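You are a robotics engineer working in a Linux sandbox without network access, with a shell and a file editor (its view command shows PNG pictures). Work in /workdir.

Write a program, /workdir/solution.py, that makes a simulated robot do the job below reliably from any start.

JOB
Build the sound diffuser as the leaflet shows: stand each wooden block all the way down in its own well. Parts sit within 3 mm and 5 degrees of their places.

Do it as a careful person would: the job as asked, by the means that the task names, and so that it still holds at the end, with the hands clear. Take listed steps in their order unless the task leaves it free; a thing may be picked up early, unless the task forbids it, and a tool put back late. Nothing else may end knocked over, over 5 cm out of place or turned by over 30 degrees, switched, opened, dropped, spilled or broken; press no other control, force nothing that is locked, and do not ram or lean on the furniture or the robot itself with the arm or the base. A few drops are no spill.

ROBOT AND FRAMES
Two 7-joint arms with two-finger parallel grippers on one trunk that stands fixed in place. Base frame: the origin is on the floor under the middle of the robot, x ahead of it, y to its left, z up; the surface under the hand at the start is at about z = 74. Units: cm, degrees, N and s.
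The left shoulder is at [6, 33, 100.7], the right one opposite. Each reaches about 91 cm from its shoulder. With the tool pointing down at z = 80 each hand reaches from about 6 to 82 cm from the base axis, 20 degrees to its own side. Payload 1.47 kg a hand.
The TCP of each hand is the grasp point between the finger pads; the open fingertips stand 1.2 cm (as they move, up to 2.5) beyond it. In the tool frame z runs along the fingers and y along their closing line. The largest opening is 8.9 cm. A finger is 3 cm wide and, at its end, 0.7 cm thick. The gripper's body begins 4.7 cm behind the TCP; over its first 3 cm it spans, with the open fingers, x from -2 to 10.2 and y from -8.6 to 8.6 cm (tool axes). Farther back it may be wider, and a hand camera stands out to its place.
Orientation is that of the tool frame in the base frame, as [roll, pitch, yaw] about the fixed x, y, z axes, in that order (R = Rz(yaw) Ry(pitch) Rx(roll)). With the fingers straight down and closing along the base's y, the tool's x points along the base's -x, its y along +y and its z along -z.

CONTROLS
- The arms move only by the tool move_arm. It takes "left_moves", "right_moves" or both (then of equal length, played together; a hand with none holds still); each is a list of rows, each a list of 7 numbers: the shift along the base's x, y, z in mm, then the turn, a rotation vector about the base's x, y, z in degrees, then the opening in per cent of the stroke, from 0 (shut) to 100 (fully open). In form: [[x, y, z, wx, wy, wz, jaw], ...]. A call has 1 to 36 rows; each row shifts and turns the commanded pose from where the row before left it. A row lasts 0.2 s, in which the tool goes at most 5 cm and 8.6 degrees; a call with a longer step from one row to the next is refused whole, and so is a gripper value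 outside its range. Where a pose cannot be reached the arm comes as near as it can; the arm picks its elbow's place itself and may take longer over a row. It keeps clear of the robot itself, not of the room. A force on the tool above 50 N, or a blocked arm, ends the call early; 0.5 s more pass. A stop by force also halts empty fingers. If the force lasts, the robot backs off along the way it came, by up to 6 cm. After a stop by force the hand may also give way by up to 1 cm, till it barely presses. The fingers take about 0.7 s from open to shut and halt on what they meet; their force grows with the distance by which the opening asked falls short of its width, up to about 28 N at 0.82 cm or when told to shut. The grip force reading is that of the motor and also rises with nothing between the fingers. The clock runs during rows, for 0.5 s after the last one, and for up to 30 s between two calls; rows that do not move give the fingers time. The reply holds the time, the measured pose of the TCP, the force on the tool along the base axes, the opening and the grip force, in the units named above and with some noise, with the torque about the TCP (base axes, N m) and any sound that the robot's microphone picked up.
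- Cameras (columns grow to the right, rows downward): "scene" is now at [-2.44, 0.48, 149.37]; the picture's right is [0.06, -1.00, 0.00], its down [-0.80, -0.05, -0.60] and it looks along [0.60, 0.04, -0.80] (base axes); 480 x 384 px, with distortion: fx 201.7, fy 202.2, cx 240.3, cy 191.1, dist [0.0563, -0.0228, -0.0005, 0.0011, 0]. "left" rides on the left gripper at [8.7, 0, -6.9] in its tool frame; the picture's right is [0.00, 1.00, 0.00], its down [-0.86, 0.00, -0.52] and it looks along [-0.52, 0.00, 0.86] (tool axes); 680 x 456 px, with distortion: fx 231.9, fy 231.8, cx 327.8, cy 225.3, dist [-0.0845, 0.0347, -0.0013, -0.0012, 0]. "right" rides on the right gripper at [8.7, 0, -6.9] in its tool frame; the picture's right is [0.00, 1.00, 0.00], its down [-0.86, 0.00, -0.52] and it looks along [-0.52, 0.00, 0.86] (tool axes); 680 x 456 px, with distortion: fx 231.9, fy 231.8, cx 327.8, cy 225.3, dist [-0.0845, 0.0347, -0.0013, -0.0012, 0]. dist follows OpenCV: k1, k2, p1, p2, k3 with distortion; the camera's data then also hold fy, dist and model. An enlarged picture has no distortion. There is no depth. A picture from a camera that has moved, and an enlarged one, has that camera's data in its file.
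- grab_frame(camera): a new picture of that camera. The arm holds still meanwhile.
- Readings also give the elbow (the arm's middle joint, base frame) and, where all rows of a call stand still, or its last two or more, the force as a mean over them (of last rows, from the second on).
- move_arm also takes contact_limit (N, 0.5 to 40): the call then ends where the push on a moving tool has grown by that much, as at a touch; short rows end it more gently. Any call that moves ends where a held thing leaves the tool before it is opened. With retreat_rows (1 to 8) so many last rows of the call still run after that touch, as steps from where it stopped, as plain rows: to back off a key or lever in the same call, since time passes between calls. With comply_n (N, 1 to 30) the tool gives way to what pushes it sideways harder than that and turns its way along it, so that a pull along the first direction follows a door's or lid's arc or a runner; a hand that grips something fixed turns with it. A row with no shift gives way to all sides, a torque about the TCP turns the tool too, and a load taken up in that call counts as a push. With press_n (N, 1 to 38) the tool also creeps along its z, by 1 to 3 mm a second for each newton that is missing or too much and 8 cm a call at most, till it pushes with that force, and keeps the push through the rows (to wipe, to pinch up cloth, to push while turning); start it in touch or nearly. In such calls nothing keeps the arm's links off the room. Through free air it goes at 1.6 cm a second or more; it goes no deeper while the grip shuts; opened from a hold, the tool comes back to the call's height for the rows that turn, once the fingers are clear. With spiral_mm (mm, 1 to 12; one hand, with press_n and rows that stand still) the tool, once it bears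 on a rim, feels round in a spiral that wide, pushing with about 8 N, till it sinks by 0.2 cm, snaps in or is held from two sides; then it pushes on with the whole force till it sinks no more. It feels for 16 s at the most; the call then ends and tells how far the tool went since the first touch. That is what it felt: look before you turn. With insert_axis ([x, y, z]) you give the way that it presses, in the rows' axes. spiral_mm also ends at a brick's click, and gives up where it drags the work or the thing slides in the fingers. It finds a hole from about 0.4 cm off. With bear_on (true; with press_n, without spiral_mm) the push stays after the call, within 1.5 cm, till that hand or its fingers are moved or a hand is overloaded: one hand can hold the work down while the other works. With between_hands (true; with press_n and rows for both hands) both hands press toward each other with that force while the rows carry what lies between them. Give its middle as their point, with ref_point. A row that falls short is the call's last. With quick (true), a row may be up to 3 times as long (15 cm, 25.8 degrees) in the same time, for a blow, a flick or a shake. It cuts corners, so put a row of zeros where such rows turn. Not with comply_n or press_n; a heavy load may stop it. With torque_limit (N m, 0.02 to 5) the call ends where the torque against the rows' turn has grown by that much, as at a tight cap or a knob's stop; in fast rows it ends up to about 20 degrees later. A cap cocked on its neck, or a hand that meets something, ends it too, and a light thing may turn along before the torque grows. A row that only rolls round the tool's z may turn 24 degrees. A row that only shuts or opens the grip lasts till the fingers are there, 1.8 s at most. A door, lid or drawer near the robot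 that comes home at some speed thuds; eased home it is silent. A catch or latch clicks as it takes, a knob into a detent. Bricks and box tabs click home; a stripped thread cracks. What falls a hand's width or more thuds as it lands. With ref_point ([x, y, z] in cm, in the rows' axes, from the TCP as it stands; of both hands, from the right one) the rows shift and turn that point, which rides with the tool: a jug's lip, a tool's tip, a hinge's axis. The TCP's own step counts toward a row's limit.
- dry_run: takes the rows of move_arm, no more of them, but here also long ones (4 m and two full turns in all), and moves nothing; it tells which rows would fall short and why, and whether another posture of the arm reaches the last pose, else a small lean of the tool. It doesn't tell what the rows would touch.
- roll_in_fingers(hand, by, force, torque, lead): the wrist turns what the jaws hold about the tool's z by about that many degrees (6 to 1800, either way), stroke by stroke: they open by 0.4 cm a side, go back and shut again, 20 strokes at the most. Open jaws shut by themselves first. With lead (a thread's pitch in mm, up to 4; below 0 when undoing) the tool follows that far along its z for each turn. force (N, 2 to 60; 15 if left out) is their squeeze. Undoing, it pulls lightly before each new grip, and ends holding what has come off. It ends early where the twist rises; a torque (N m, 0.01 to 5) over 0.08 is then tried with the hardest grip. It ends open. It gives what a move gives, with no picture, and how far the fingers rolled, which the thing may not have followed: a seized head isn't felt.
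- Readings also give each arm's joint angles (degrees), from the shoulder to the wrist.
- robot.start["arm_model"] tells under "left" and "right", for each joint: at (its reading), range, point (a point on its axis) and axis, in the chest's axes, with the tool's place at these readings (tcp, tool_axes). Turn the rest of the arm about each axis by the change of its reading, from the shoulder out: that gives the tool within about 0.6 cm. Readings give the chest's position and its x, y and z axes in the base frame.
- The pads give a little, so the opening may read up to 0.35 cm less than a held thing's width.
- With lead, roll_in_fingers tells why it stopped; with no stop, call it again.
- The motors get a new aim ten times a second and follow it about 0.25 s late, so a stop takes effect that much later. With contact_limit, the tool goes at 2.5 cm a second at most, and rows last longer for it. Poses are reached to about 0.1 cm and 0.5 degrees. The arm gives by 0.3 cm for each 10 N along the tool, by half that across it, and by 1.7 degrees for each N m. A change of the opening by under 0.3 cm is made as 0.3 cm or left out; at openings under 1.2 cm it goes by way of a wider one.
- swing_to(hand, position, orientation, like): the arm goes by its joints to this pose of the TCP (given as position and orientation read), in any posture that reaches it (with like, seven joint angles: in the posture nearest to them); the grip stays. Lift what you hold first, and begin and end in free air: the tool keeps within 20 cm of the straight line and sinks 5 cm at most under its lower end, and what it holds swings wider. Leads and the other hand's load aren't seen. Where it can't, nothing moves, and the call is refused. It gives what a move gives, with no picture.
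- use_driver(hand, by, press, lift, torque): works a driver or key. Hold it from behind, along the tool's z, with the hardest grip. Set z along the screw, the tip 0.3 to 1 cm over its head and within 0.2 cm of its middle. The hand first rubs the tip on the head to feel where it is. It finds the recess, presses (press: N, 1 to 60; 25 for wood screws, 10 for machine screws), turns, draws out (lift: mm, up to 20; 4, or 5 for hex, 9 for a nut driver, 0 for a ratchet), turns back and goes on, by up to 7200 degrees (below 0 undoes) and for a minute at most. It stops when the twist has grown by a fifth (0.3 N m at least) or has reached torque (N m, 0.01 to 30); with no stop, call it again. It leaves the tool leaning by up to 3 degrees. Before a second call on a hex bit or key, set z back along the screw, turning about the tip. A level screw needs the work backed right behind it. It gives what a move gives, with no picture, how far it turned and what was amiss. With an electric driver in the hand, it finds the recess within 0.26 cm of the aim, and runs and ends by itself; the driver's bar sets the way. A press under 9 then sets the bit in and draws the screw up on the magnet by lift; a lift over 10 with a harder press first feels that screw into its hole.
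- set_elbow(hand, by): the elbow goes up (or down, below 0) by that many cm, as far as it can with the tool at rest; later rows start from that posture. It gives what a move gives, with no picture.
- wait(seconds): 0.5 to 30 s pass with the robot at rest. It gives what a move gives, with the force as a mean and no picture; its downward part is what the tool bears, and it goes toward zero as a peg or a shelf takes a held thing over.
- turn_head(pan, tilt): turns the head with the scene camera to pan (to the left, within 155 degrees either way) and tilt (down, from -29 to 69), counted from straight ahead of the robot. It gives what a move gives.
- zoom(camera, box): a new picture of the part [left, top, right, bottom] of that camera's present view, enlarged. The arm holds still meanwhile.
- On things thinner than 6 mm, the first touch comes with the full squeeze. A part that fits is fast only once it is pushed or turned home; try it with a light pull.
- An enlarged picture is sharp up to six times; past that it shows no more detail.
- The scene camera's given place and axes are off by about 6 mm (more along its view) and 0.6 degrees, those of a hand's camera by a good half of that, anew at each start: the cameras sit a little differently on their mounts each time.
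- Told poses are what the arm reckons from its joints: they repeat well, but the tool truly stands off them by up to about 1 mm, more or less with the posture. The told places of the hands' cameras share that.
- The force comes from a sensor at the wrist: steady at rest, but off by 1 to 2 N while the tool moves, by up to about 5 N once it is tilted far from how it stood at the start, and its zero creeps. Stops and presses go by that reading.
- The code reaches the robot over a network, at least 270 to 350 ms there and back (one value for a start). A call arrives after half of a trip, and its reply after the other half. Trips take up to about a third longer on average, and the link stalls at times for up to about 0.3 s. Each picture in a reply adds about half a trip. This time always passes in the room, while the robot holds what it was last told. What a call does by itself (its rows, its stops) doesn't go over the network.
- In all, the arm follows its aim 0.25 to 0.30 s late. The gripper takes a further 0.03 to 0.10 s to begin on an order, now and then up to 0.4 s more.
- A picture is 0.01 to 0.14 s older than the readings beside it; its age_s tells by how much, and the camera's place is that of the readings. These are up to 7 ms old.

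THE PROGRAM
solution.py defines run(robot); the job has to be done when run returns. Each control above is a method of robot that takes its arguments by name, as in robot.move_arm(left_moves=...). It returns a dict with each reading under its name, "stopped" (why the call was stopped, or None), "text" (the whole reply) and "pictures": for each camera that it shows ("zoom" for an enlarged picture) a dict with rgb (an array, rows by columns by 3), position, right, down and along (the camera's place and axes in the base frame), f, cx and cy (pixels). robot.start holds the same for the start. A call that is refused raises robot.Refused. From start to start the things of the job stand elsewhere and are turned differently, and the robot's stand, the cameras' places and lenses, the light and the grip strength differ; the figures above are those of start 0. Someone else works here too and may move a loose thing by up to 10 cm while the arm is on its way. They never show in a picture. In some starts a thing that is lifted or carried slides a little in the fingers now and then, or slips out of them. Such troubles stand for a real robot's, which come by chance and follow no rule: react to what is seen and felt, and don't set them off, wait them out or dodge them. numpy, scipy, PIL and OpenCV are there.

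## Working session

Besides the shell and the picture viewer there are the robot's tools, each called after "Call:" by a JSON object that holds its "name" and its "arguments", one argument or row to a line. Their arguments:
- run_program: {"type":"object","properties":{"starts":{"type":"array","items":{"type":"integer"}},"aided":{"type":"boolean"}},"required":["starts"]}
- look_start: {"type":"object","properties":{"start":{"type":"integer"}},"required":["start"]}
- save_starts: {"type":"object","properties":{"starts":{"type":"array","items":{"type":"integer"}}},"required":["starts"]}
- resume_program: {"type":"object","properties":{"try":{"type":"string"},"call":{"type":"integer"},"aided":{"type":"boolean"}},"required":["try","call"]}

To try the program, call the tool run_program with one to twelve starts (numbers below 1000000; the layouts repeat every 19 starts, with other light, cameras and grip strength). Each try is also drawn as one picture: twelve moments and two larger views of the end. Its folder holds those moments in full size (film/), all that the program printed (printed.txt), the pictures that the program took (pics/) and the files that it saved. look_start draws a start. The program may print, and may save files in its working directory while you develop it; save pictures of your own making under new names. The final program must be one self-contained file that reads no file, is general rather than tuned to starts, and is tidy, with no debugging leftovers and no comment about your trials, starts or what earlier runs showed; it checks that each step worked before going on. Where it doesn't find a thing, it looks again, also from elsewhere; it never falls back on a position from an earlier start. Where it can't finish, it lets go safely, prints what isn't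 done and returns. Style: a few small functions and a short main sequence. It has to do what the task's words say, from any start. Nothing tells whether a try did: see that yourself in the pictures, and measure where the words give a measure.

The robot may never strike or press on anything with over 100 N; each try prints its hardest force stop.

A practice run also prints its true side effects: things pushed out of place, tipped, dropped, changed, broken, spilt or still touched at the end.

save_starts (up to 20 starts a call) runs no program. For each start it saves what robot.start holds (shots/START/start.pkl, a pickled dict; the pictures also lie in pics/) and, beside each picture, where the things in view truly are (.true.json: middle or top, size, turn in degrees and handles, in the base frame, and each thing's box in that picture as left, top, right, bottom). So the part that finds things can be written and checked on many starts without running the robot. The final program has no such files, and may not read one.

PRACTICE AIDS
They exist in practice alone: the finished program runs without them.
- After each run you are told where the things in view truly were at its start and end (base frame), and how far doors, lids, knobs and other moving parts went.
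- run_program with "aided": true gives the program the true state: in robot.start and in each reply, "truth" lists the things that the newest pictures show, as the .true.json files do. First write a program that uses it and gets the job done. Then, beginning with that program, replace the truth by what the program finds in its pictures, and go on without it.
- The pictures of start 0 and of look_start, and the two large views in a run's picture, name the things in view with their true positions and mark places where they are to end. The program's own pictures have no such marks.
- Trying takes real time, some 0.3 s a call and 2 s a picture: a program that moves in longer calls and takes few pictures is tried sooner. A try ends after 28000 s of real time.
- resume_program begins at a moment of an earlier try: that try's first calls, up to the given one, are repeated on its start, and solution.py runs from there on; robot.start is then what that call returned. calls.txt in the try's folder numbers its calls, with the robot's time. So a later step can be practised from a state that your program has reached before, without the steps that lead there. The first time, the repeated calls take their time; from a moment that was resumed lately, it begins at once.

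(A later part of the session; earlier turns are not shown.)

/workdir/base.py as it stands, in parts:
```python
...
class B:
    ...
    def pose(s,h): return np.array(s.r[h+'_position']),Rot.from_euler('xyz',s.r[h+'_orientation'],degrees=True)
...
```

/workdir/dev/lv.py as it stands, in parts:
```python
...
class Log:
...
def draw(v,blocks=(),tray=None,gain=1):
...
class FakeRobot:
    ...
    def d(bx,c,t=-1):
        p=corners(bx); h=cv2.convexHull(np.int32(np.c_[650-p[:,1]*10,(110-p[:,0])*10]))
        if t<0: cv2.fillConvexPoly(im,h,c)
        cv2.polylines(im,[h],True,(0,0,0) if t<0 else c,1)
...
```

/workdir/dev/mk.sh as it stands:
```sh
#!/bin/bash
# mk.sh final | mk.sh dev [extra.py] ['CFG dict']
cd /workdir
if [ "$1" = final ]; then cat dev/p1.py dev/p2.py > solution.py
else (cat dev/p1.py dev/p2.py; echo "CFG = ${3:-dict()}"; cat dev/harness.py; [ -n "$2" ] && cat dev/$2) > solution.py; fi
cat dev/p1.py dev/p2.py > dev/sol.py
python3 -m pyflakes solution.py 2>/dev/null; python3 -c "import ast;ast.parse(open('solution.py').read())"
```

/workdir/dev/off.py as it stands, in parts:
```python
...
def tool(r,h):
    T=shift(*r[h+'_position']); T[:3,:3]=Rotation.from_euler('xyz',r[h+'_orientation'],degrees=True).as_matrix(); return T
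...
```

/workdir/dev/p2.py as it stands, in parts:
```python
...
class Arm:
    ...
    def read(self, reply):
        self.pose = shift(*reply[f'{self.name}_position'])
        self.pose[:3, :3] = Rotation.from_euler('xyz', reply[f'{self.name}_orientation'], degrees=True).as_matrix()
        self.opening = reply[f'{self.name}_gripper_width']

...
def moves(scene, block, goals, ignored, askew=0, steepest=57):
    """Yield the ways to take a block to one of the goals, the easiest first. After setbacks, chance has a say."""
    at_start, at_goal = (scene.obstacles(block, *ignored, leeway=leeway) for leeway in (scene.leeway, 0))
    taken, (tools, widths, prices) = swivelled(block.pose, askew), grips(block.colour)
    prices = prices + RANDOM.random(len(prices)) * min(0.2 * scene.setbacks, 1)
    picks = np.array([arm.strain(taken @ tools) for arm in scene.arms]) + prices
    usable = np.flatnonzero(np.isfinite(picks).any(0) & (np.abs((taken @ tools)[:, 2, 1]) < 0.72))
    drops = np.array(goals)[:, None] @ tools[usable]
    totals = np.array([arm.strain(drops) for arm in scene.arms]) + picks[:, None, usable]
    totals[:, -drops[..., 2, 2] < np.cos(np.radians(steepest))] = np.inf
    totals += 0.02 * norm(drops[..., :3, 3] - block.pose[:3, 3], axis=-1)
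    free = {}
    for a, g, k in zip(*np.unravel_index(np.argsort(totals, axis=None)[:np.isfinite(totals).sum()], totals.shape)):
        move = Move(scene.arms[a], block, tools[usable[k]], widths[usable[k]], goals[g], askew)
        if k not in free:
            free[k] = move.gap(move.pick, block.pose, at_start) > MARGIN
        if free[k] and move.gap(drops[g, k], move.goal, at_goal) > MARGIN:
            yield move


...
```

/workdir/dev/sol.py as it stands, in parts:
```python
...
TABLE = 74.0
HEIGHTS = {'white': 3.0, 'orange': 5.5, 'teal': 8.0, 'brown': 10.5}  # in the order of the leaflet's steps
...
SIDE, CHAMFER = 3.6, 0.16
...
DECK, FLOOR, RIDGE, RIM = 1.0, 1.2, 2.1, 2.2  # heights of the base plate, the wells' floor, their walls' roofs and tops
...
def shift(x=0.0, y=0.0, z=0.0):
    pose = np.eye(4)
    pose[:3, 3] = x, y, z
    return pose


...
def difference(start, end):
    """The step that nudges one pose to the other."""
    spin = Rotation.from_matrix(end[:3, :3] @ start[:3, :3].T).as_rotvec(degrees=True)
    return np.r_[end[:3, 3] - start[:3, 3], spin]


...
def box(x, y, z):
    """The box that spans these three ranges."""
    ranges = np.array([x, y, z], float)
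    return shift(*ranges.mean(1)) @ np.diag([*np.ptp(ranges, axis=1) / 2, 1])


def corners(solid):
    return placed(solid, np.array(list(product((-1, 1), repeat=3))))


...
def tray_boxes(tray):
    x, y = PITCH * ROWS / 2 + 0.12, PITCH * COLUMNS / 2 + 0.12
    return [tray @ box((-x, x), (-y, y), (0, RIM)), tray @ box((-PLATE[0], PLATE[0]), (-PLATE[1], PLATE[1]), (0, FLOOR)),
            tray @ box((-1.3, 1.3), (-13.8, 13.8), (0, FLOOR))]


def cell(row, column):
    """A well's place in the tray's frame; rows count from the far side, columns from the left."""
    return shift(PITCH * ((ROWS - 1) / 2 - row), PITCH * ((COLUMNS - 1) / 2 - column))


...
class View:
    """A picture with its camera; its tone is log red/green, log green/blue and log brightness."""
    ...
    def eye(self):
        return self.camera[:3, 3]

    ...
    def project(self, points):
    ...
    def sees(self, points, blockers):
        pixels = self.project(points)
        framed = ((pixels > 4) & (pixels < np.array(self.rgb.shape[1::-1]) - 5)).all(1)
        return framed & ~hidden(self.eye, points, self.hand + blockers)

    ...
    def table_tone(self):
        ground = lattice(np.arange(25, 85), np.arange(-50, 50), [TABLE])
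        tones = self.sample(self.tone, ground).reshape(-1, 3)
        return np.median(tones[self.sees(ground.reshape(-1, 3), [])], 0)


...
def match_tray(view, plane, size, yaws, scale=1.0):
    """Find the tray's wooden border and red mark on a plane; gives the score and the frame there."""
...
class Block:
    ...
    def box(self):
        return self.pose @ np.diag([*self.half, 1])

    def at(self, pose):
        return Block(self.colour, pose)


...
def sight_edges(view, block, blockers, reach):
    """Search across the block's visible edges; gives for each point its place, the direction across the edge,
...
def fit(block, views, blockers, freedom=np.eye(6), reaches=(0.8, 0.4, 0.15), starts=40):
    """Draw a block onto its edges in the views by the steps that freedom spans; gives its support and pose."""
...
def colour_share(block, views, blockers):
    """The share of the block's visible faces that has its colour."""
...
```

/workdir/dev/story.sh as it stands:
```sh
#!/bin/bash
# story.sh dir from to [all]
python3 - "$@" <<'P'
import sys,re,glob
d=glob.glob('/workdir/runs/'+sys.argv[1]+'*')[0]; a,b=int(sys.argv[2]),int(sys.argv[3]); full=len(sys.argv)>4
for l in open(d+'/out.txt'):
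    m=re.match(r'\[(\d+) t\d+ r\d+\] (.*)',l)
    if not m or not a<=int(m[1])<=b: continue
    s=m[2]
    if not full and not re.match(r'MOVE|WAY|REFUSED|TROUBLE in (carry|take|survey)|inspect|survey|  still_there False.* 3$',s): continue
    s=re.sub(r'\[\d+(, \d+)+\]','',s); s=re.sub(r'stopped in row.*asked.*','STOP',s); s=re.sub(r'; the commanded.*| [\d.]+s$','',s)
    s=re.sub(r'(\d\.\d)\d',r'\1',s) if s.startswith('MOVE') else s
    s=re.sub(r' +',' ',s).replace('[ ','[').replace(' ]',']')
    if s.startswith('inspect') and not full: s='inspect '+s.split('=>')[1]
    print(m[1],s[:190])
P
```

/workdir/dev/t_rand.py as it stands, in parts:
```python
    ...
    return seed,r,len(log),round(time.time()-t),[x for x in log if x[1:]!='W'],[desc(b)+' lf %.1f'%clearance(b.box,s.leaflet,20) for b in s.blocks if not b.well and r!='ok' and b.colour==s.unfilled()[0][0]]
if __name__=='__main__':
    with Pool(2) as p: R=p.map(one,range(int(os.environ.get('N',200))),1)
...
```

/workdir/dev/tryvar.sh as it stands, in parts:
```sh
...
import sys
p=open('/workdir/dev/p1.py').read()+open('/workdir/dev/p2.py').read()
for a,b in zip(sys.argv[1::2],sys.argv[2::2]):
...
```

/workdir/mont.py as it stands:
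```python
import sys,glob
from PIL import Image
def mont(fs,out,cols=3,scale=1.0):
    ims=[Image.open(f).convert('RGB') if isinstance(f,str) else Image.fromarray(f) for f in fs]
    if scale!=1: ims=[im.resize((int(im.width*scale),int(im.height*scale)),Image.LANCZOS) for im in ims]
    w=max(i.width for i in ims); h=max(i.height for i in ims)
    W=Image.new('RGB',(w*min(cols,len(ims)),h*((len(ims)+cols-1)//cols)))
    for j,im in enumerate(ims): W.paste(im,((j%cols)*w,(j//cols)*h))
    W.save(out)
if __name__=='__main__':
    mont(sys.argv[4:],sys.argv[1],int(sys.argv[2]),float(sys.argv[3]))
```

```bash
cd /workdir; dev/story.sh 019_start80 200 480 | grep -v "take_step" | cut -c1-170; ls runs/019_start78/film | tail -4; for s in 78 81 80; do tail -1 runs/019_start$s/out.txt; done
```

```text
206 inspect  0.71 orange [63.43 -11.4 75.8] slant 90 yaw -50 [0.71 0.26 0.23 0.22] 
206 survey done 0.48 18 seated 5
207 MOVE 7 right orange [46.7 -18.3 76.7] slant 0 yaw 2 -> [52.0 6.8 77.9] slant 0 tilts 0 0 grip [0. 0. 2.6] 
227 MOVE 8 left orange [75.4 36.8 76.7] slant 0 yaw -52 -> [60.0 18.8 77.9] slant 0 tilts 0 0 grip [0. 0. 1.6] 
255 MOVE 9 right orange [63.4 -11.4 75.8] slant 90 yaw -50 -> [38.0 -15. 75.8] slant 90 tilts 9 9 grip [0.4 2.8 0.] 20
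262 TROUBLE in carry_out the fingers missed the orange block
294 inspect  0.7 orange [63.48 -11.46 75.8] slant 90 yaw 130 [0.7 0.25 0.22 0.22] 
294 survey done 0.48 18 seated 7
295 MOVE 10 right orange [63.4 -11.4 75.8] slant 90 yaw 130 -> [38.0 -15. 75.8] slant 90 tilts 9 9 grip [-0.4 -2.8 -0.] 20
302 TROUBLE in carry_out the fingers missed the orange block
334 inspect  0.71 orange [63.42 -11.57 75.8] slant 90 yaw -49 [0.71 0.26 0.22 0.21] 
334 survey done 0.48 18 seated 7
335 MOVE 11 right orange [63.4 -11.5 75.8] slant 90 yaw -49 -> [38.0 -15. 75.8] slant 90 tilts 9 9 grip [0.4 2.8 0.] 20
342 TROUBLE in carry_out the fingers missed the orange block
374 inspect  0.7 orange [63.37 -11.66 75.8] slant 90 yaw 132 [0.7 0.25 0.21 0.2] 
374 survey done 0.48 18 seated 7
375 MOVE 12 right orange [63.3 -11.6 75.8] slant 90 yaw 132 -> [38.0 -15. 75.8] slant 90 tilts 9 9 grip [-0.4 -2.8 -0.] 
390 MOVE 13 right orange [38.0 -15. 75.8] slant 90 yaw -135 -> [38.0 5. 76.7] slant 0 tilts 36 54 grip [-0. -1.3 0.9] 
407 TROUBLE in carry_out the orange block would not go down
439 inspect  0.71 orange [35.74 -12.71 75.8] slant 90 yaw 24 [0.71 0.25 0.24 0.2] 
439 survey done 0.48 18 seated 7
440 MOVE 14 right orange [35.7 -12.7 75.8] slant 90 yaw 24 -> [48.0 -25. 76.7] slant 0 tilts 45 45 grip [-1.6 0. 1.6] 
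455 MOVE 15 right orange [48.0 -25. 76.7] slant 0 yaw -45 -> [64.0 2.8 77.9] slant 0 tilts 0 0 grip [0. 0. 2.2] 
470 WAY orange [71.95 -1.08 76.75] slant 0 yaw 167 advances 0 [('brown', None)]
471 MOVE 16 right brown [63.1 -2.9 79.2] slant 0 yaw 107 -> [38.0 -5. 79.2] slant 0 tilts 0 0 grip [0. 0. 5.1] 
08_1025s.png
09_1266s.png
10_1562s.png
11_1915s.png
[872 t1915 r2141] END 0 unfilled; setbacks 8 moves 32 cpu 81
[702 t1535 r1837] END 0 unfilled; setbacks 5 moves 27 cpu 65
[711 t1586 r1929] END 0 unfilled; setbacks 6 moves 27 cpu 90
```

View /workdir/runs/019_start78/film.png

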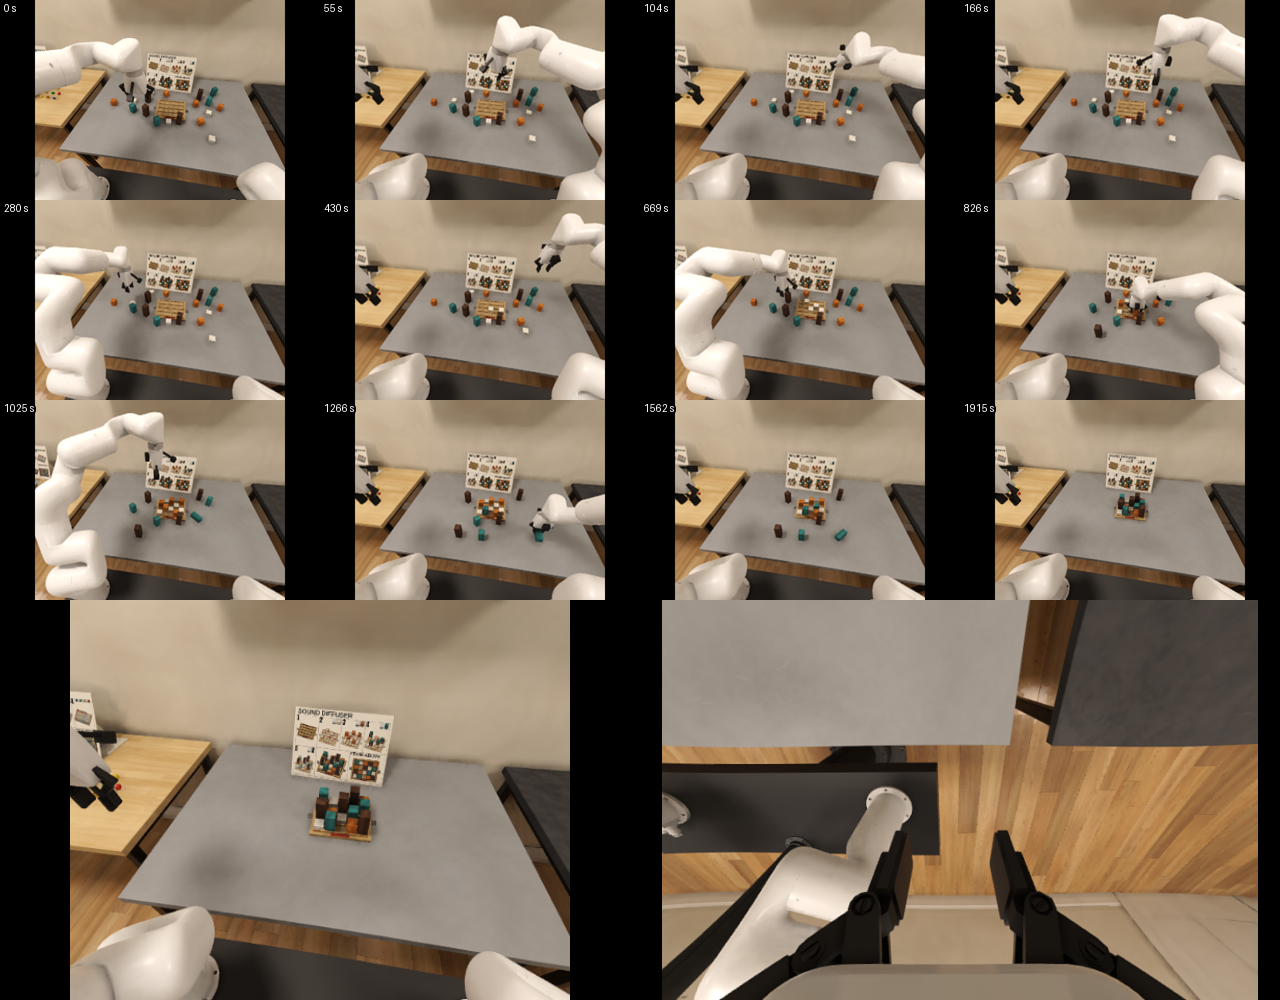

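```bash
cd /workdir; grep -A22 "MOVE 13 " runs/019_start80/out.txt | cut -c1-190 | sed 's/stopped in row.*/STOP/' | head -14; ls runs/019_start78/pics | tail -4; ls runs/019_start78/pics | wc -l; python3 -c "
import json,glob; f=sorted(glob.glob('runs/019_start78/pics/*.json'))[-1]; print(f, open(f).read()[:700])"; tail -4 runs/019_start78/calls.txt | cut -c1-200; grep -c "set_down FAILED" runs/019_*/out.txt | tr '\n' ' '
```

```text
[390 t892 r1228] MOVE 13 right orange [ 38.05 -15.    75.8 ] slant 90 yaw -135 -> [38.05  5.   76.75] slant 0 tilts 36 54 grip [-0.   -1.35  0.98]  0.1s
[394 t906 r1240]   mv right [38.72, -15.71, 77.21] [-179.9, 35.6, -45.2] F [-0.2, -0.4, 0.0] w 5.0 q [-18  20  31 134  26  51  38] 
[395 t908 r1241]   pre 0.88 [-0.02  0.06 -0.34] v 110 
[398 t916 r1255]   hold False 0.31 15 [0. 0. 0.] v 111 togo [ 0.11 -0.08 -3.88  0.3  -0.12  0.37] 
[398 t916 r1255]   set_down FAILED
[400 t918 r1260]   hold False 0.27 15 [0. 0. 0.] v 112 togo [ 0.13 -0.3  -3.69 -0.9  -0.   -0.66] 
[400 t918 r1260]   set_down FAILED
[402 t920 r1265]   hold False 0.31 15 [0. 0. 0.] v 113 togo [ 0.14 -0.28 -3.4  -0.5  -0.17 -0.31] 
[402 t920 r1265]   set_down FAILED
[405 t932 r1282]   mv right [38.75, -15.78, 77.24] [179.9, 35.7, -45.5] F [-0.6, -0.4, -0.9] w 3.59 q [-15  19  28 134  27  52  37] STOP
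[407 t936 r1286] TROUBLE in carry_out the orange block would not go down
[407 t936 r1286] TROUBLE in take_step the orange block would not go down
[433 t984 r1348] search orange v 114 0.47 orange [ 35.78 -12.79  75.8 ] slant 90 yaw 108  4.3s
[439 t1002 r1365] inspect orange [ 35.78 -12.79  75.8 ] slant 90 yaw 108 => 0.71 orange [ 35.74 -12.71  75.8 ] slant 90 yaw 24  [0.71 0.25 0.24 0.2 ] [124, 125, 126]
934_right.json
934_right.png
936_right.json
936_right.png
436
runs/019_start78/pics/936_right.json {"position": [33.14, -14.08, 116.98], "right": [0.5707, 0.8211, -0.0037], "down": [0.7049, -0.4876, 0.5152], "along": [0.4212, -0.2966, -0.8571], "f": 231.9, "cx": 327.8, "cy": 225.3, "fy": 231.8, "dist": [-0.0845, 0.0347, -0.0013, -0.0012, 0], "model": "radial", "age_s": 0.038}
869 1906.2 s grab_frame
870 1907.8 s dry_run
871 1913.0 s move_arm
872 1915.1 s swing_to
runs/019_start76/out.txt:0 runs/019_start77/out.txt:0 runs/019_start78/out.txt:2 runs/019_start79/out.txt:0 runs/019_start80/out.txt:4 runs/019_start81/out.txt:2 runs/019_start82/out.txt:0 runs/019_start83/out.txt:0 runs/019_start87/out.txt:0 runs/019_start90/out.txt:0 runs/019_start91/out.txt:0 runs/019_start94/out.txt:0 
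```

```bash
cd /workdir; cat > dev/t80.py <<'E'
from lv import *
L=Log('019_start80'); ims=[]
for i in (111,113):
    e=[e for e in L.events if e[0]=='hold' and e[1]==i][0]
    v=L.v(i); ims.append(draw(v,[Block(e[2],v.tool@inv(e[3]))]))
cv2.imwrite('/tmp/m.png',cv2.resize(np.hstack(ims)[...,::-1],None,fx=.7,fy=.7,interpolation=cv2.INTER_AREA))
E
dev/py dev/t80.py; for s in 78 81 80; do grep -B3 "set_down FAILED" runs/019_start$s/out.txt | grep -v "^--" | cut -c1-170 | sed 's/stopped in row.*/STOP/' | tail -8 | grep -v FAILED| tail -5; echo; done
```

```text
[381 t859 r1131]   mv right [61.21, 4.97, 81.46] [-180.0, 0.2, -0.5] F [-0.4, -1.2, 9.9] w 3.6 q [30 50  7 69 -6 62 38] 
[382 t876 r1154]   mv right [61.24, 5.04, 81.44] [179.2, 0.7, -1.0] F [-4.4, -4.6, 7.0] w 3.6 q [31 51  6 67 -6 64 38] 
[716 t1582 r1858]   hold True 0.8 15 [ 0.05 -0.16  0.86] v 184 togo [-0.07 -0.02 -5.03 -0.18  1.06 -0.02] 
[718 t1587 r1863]   mv right [39.29, -35.07, 82.83] [-180.0, 54.8, 0.0] F [-0.4, -0.7, -0.2] w 3.6 q [-140  -45  129  104   19  102  -24] 
[719 t1590 r1866]   mv right [39.28, -35.11, 81.42] [-179.9, 54.8, 0.1] F [-0.9, -0.4, 0.2] w 3.6 q [-140  -47  130  104   20  101  -25] STOP

[322 t714 r983]   mv right [51.81, -12.96, 81.51] [-180.0, -1.7, 0.1] F [-1.5, 0.3, 9.4] w 3.61 q [ 10  18  14 122  -8  39  29] 
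[323 t731 r1008]   mv right [51.62, -12.99, 81.5] [180.0, -1.8, -1.0] F [2.0, -1.5, 6.4] w 3.61 q [ 10  17  14 123  -8  39  30] 
[346 t777 r1062]   mv right [63.87, -17.01, 81.03] [180.0, -0.3, -0.2] F [0.2, -0.7, 0.4] w 3.61 q [ 9 35  7 95 -6 50 19] STOP
[347 t780 r1067]   mv right [63.82, -17.01, 81.0] [180.0, -1.2, -0.2] F [1.9, 0.3, 7.9] w 3.61 q [10 35  7 96 -6 48 20] 
[348 t788 r1078]   mv right [63.7, -17.17, 81.04] [-178.5, -2.5, -0.5] F [0.6, 0.4, -0.3] w 3.61 q [ 8 33  8 99 -5 45 19] STOP

[394 t906 r1240]   mv right [38.72, -15.71, 77.21] [-179.9, 35.6, -45.2] F [-0.2, -0.4, 0.0] w 5.0 q [-18  20  31 134  26  51  38] 
[395 t908 r1241]   pre 0.88 [-0.02  0.06 -0.34] v 110 
[398 t916 r1255]   hold False 0.31 15 [0. 0. 0.] v 111 togo [ 0.11 -0.08 -3.88  0.3  -0.12  0.37] 
[400 t918 r1260]   hold False 0.27 15 [0. 0. 0.] v 112 togo [ 0.13 -0.3  -3.69 -0.9  -0.   -0.66] 
[402 t920 r1265]   hold False 0.31 15 [0. 0. 0.] v 113 togo [ 0.14 -0.28 -3.4  -0.5  -0.17 -0.31] 
```

View /tmp/m.png

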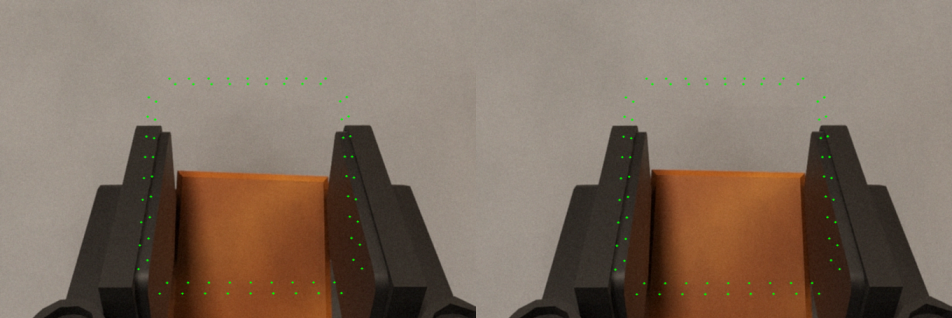

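```bash
cd /workdir; python3 - <<'E'
p='/workdir/dev/p2.py'; s=open(p).read()
def rep(a,b):
    global s
    assert s.count(a)==1,(s.count(a),a); s=s.replace(a,b)
rep('''    usable = np.flatnonzero(np.isfinite(picks).any(0) & (np.abs((taken @ tools)[:, 2, 1]) < 0.72))
''','''    sound = (np.abs((taken @ tools)[:, 2, 1]) < 0.72) & ((widths == SIDE) | (askew == 0))
    usable = np.flatnonzero(np.isfinite(picks).any(0) & sound)
''')
open(p,'w').write(s)
E
dev/mk.sh dev; cat > dev/endcheck.py <<'E'
"""endcheck.py RUN: fit all 18 blocks freely in the last survey's pictures of each try"""
from lv import *
import json,os
from multiprocessing import Pool
from PIL import Image
PLAN={(r,c):dict(t='teal',w='white',o='orange',b='brown')[x] for r,row in enumerate('twobo o-bwt bowtw wt-ob'.split()) for c,x in enumerate(row) if x!='-'}
def load(f):
    p=json.load(open(f)); p['rgb']=np.array(Image.open(f[:-4]+'png').convert('RGB'))
    v=View(p,np.eye(4),8.9); M=shift(8.7,0,-6.9); M[:3,:3]=Rotation.from_matrix(np.array([[0,1,0],[-.86,0,-.52],[-.52,0,.86]]).T).as_matrix()
    v=View(p,v.told@inv(M),8.9); v.tone-=v.table_tone(); v.name=f; return v
def one(d):
    fs=sorted(glob.glob(d+'/pics/*.json'),key=lambda f:int(os.path.basename(f).split('_')[0]))
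    vs=[load(f) for f in [f for f in fs if f.endswith(('left.json','right.json'))][-10:]]
    first=load([f for f in fs if f.endswith('_left.json') and not os.path.basename(f).startswith('000')][0])
    sc,pl=match_tray(first,shift(58,0,TABLE+DECK),40,[0]); tray=shift(round((pl[0,3]-58)/5)*5+58,round((pl[1,3]-1)/5)*5+1,TABLE)
    bs=[Block(c,tray@cell(*w)@shift(z=FLOOR+HEIGHTS[c]/2)) for w,c in PLAN.items()]
    blk=lambda b:[o.box for o in bs if o is not b]+tray_boxes(tray)
    for v in vs:
        for reach in (.6,.3,.15):
            e=np.concatenate([sight_edges(v,b,blk(b),reach) for b in bs])
            if len(e)<40: break
            w=e[:,12]; a=e[:,3:6]; x=least_squares(lambda x:np.r_[w*(a@x-e[:,7])/.05,x],np.zeros(3),loss='cauchy').x; v.camera=shift(*-x)@v.camera
    R=[]
    for b in bs:
        su,p=fit(b,vs,blk(b)); dd=difference(b.pose,p); R.append((norm(dd[:3]),norm(dd[3:]),su,colour_share(b.at(p),vs,blk(b))))
    R=np.array(R); v=max(vs,key=lambda v:v.sees(np.array([b.pose[:3,3] for b in bs]),[]).sum()-.05*norm(v.eye[:2]-tray[:2,3]))
    u=v.project(corners(tray@box((-10,10),(-12,12),(0,12)))); (x0,y0),(x1,y1)=np.maximum(u.min(0),0).astype(int),u.max(0).astype(int)
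    im=cv2.resize(v.rgb[y0:y1,x0:x1].astype(np.uint8)[...,::-1],(250,250),interpolation=cv2.INTER_CUBIC); cv2.putText(im,d.split('start')[1],(4,18),0,.6,(0,0,255),2)
    return '%s tray %s: max off %.2f cm, %.1f deg; min support %.2f, colour %.2f'%(d.split('/')[-1],tray[:2,3],*R[:,:2].max(0),*R[:,2:].min(0)),im
if __name__=='__main__':
    with Pool(2) as p: R=p.map(one,sorted(glob.glob('/workdir/runs/'+sys.argv[1]+'*')))
    for r in R: print(r[0])
    ims=[r[1] for r in R]; ims+=[ims[0]*0]*(-len(ims)%6)
    cv2.imwrite('/tmp/m.png',np.vstack([np.hstack(ims[i:i+6]) for i in range(0,len(ims),6)]))
E
time dev/py dev/endcheck.py 019
```

```text
019_start76 tray [58.  6.]: max off 0.11 cm, 4.4 deg; min support 0.49, colour 0.63
019_start77 tray [58. 11.]: max off 0.19 cm, 11.6 deg; min support 0.46, colour 0.58
019_start78 tray [63.  1.]: max off 0.09 cm, 2.5 deg; min support 0.53, colour 0.68
019_start79 tray [58.  1.]: max off 0.17 cm, 4.3 deg; min support 0.40, colour 0.57
019_start80 tray [58. 11.]: max off 0.10 cm, 4.8 deg; min support 0.46, colour 0.65
019_start81 tray [58. -9.]: max off 0.18 cm, 4.7 deg; min support 0.43, colour 0.59
019_start82 tray [63. 11.]: max off 0.18 cm, 4.4 deg; min support 0.52, colour 0.62
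019_start83 tray [58. -4.]: max off 0.17 cm, 7.3 deg; min support 0.50, colour 0.69
019_start87 tray [58. -4.]: max off 0.10 cm, 3.4 deg; min support 0.48, colour 0.64
019_start90 tray [58. 11.]: max off 0.14 cm, 2.4 deg; min support 0.56, colour 0.62
019_start91 tray [58. 21.]: max off 0.14 cm, 5.3 deg; min support 0.50, colour 0.60
019_start94 tray [58. -4.]: max off 0.12 cm, 4.3 deg; min support 0.53, colour 0.71
real	0m22.509s
user	0m43.080s
sys	0m0.302s
```

View /tmp/m.png

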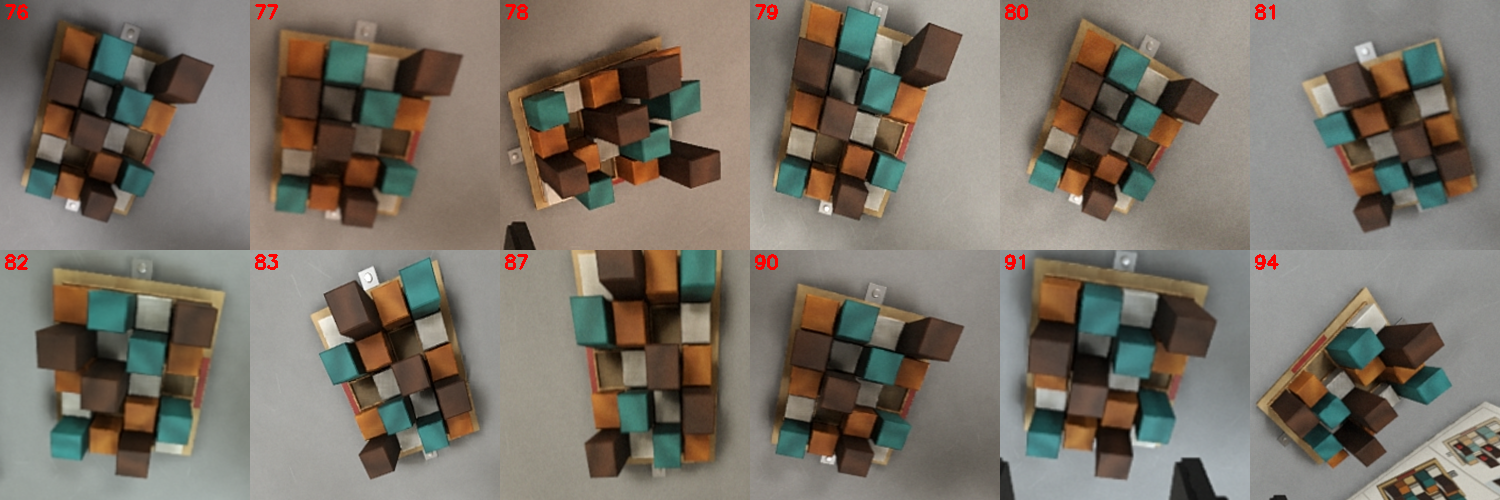

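```bash
cd /workdir; python3 - <<'E'
p='/workdir/dev/endcheck.py'; s=open(p).read()
s=s.replace("*R[:,2:].min(0)),im","*R[:,2:].min(0))+''.join(' | %s %s %.1f deg'%(b.colour,w,r[1]) for b,w,r in zip(bs,PLAN,R) if r[1]>4.9),im")
open(p,'w').write(s)
E
dev/py dev/endcheck.py 019 | grep "|"; N=6 dev/py dev/t_lying.py; dev/mk.sh final; wc -l solution.py; grep -nE "open\(|pickle|truth|CFG|start ?[0-9]|trial |run 0" solution.py; tail -22 solution.py; md5sum solution.py
```

```text
019_start77 tray [58. 11.]: max off 0.19 cm, 11.6 deg; min support 0.46, colour 0.58 | orange (0, 2) 5.4 deg | white (3, 0) 11.6 deg
019_start83 tray [58. -4.]: max off 0.17 cm, 7.3 deg; min support 0.50, colour 0.69 | white (3, 0) 7.3 deg
019_start91 tray [58. 21.]: max off 0.14 cm, 5.3 deg; min support 0.50, colour 0.60 | white (1, 3) 5.3 deg
Counter({'direct': 329, 'blocked': 6, 'none': 1}) tmax 5.0
brown 83.0 42.0 96 5.2 15.4 0.4 | 1130 solution.py
500:        trial = middles + steps[:, :3], Rotation.from_rotvec(0.4 * steps[:, 3:]) * turns
        except Trouble as trouble:
            print(trouble)
        scene.setbacks += 1


def run(robot):
    scene = Scene(robot)
    try:
        for arm in scene.arms:
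            arm.swing_to_rest()
        scene.tray = find_tray(scene)
        scene.fixtures += tray_boxes(scene.tray)
        scene.plan, scene.leaflet = read_leaflet(scene)
        scene.fixtures.append(scene.leaflet)
        build(scene)
    except Trouble as trouble:
        print(trouble)
    scene.park_both()
    if scene.plan and not scene.unfilled():
        print('All blocks are seated.')
    else:
        print('Not done:', scene.unfilled() or 'no block is seated')
a5fa4b1fa659a84bcd8fdd8c2012999c  solution.py
```

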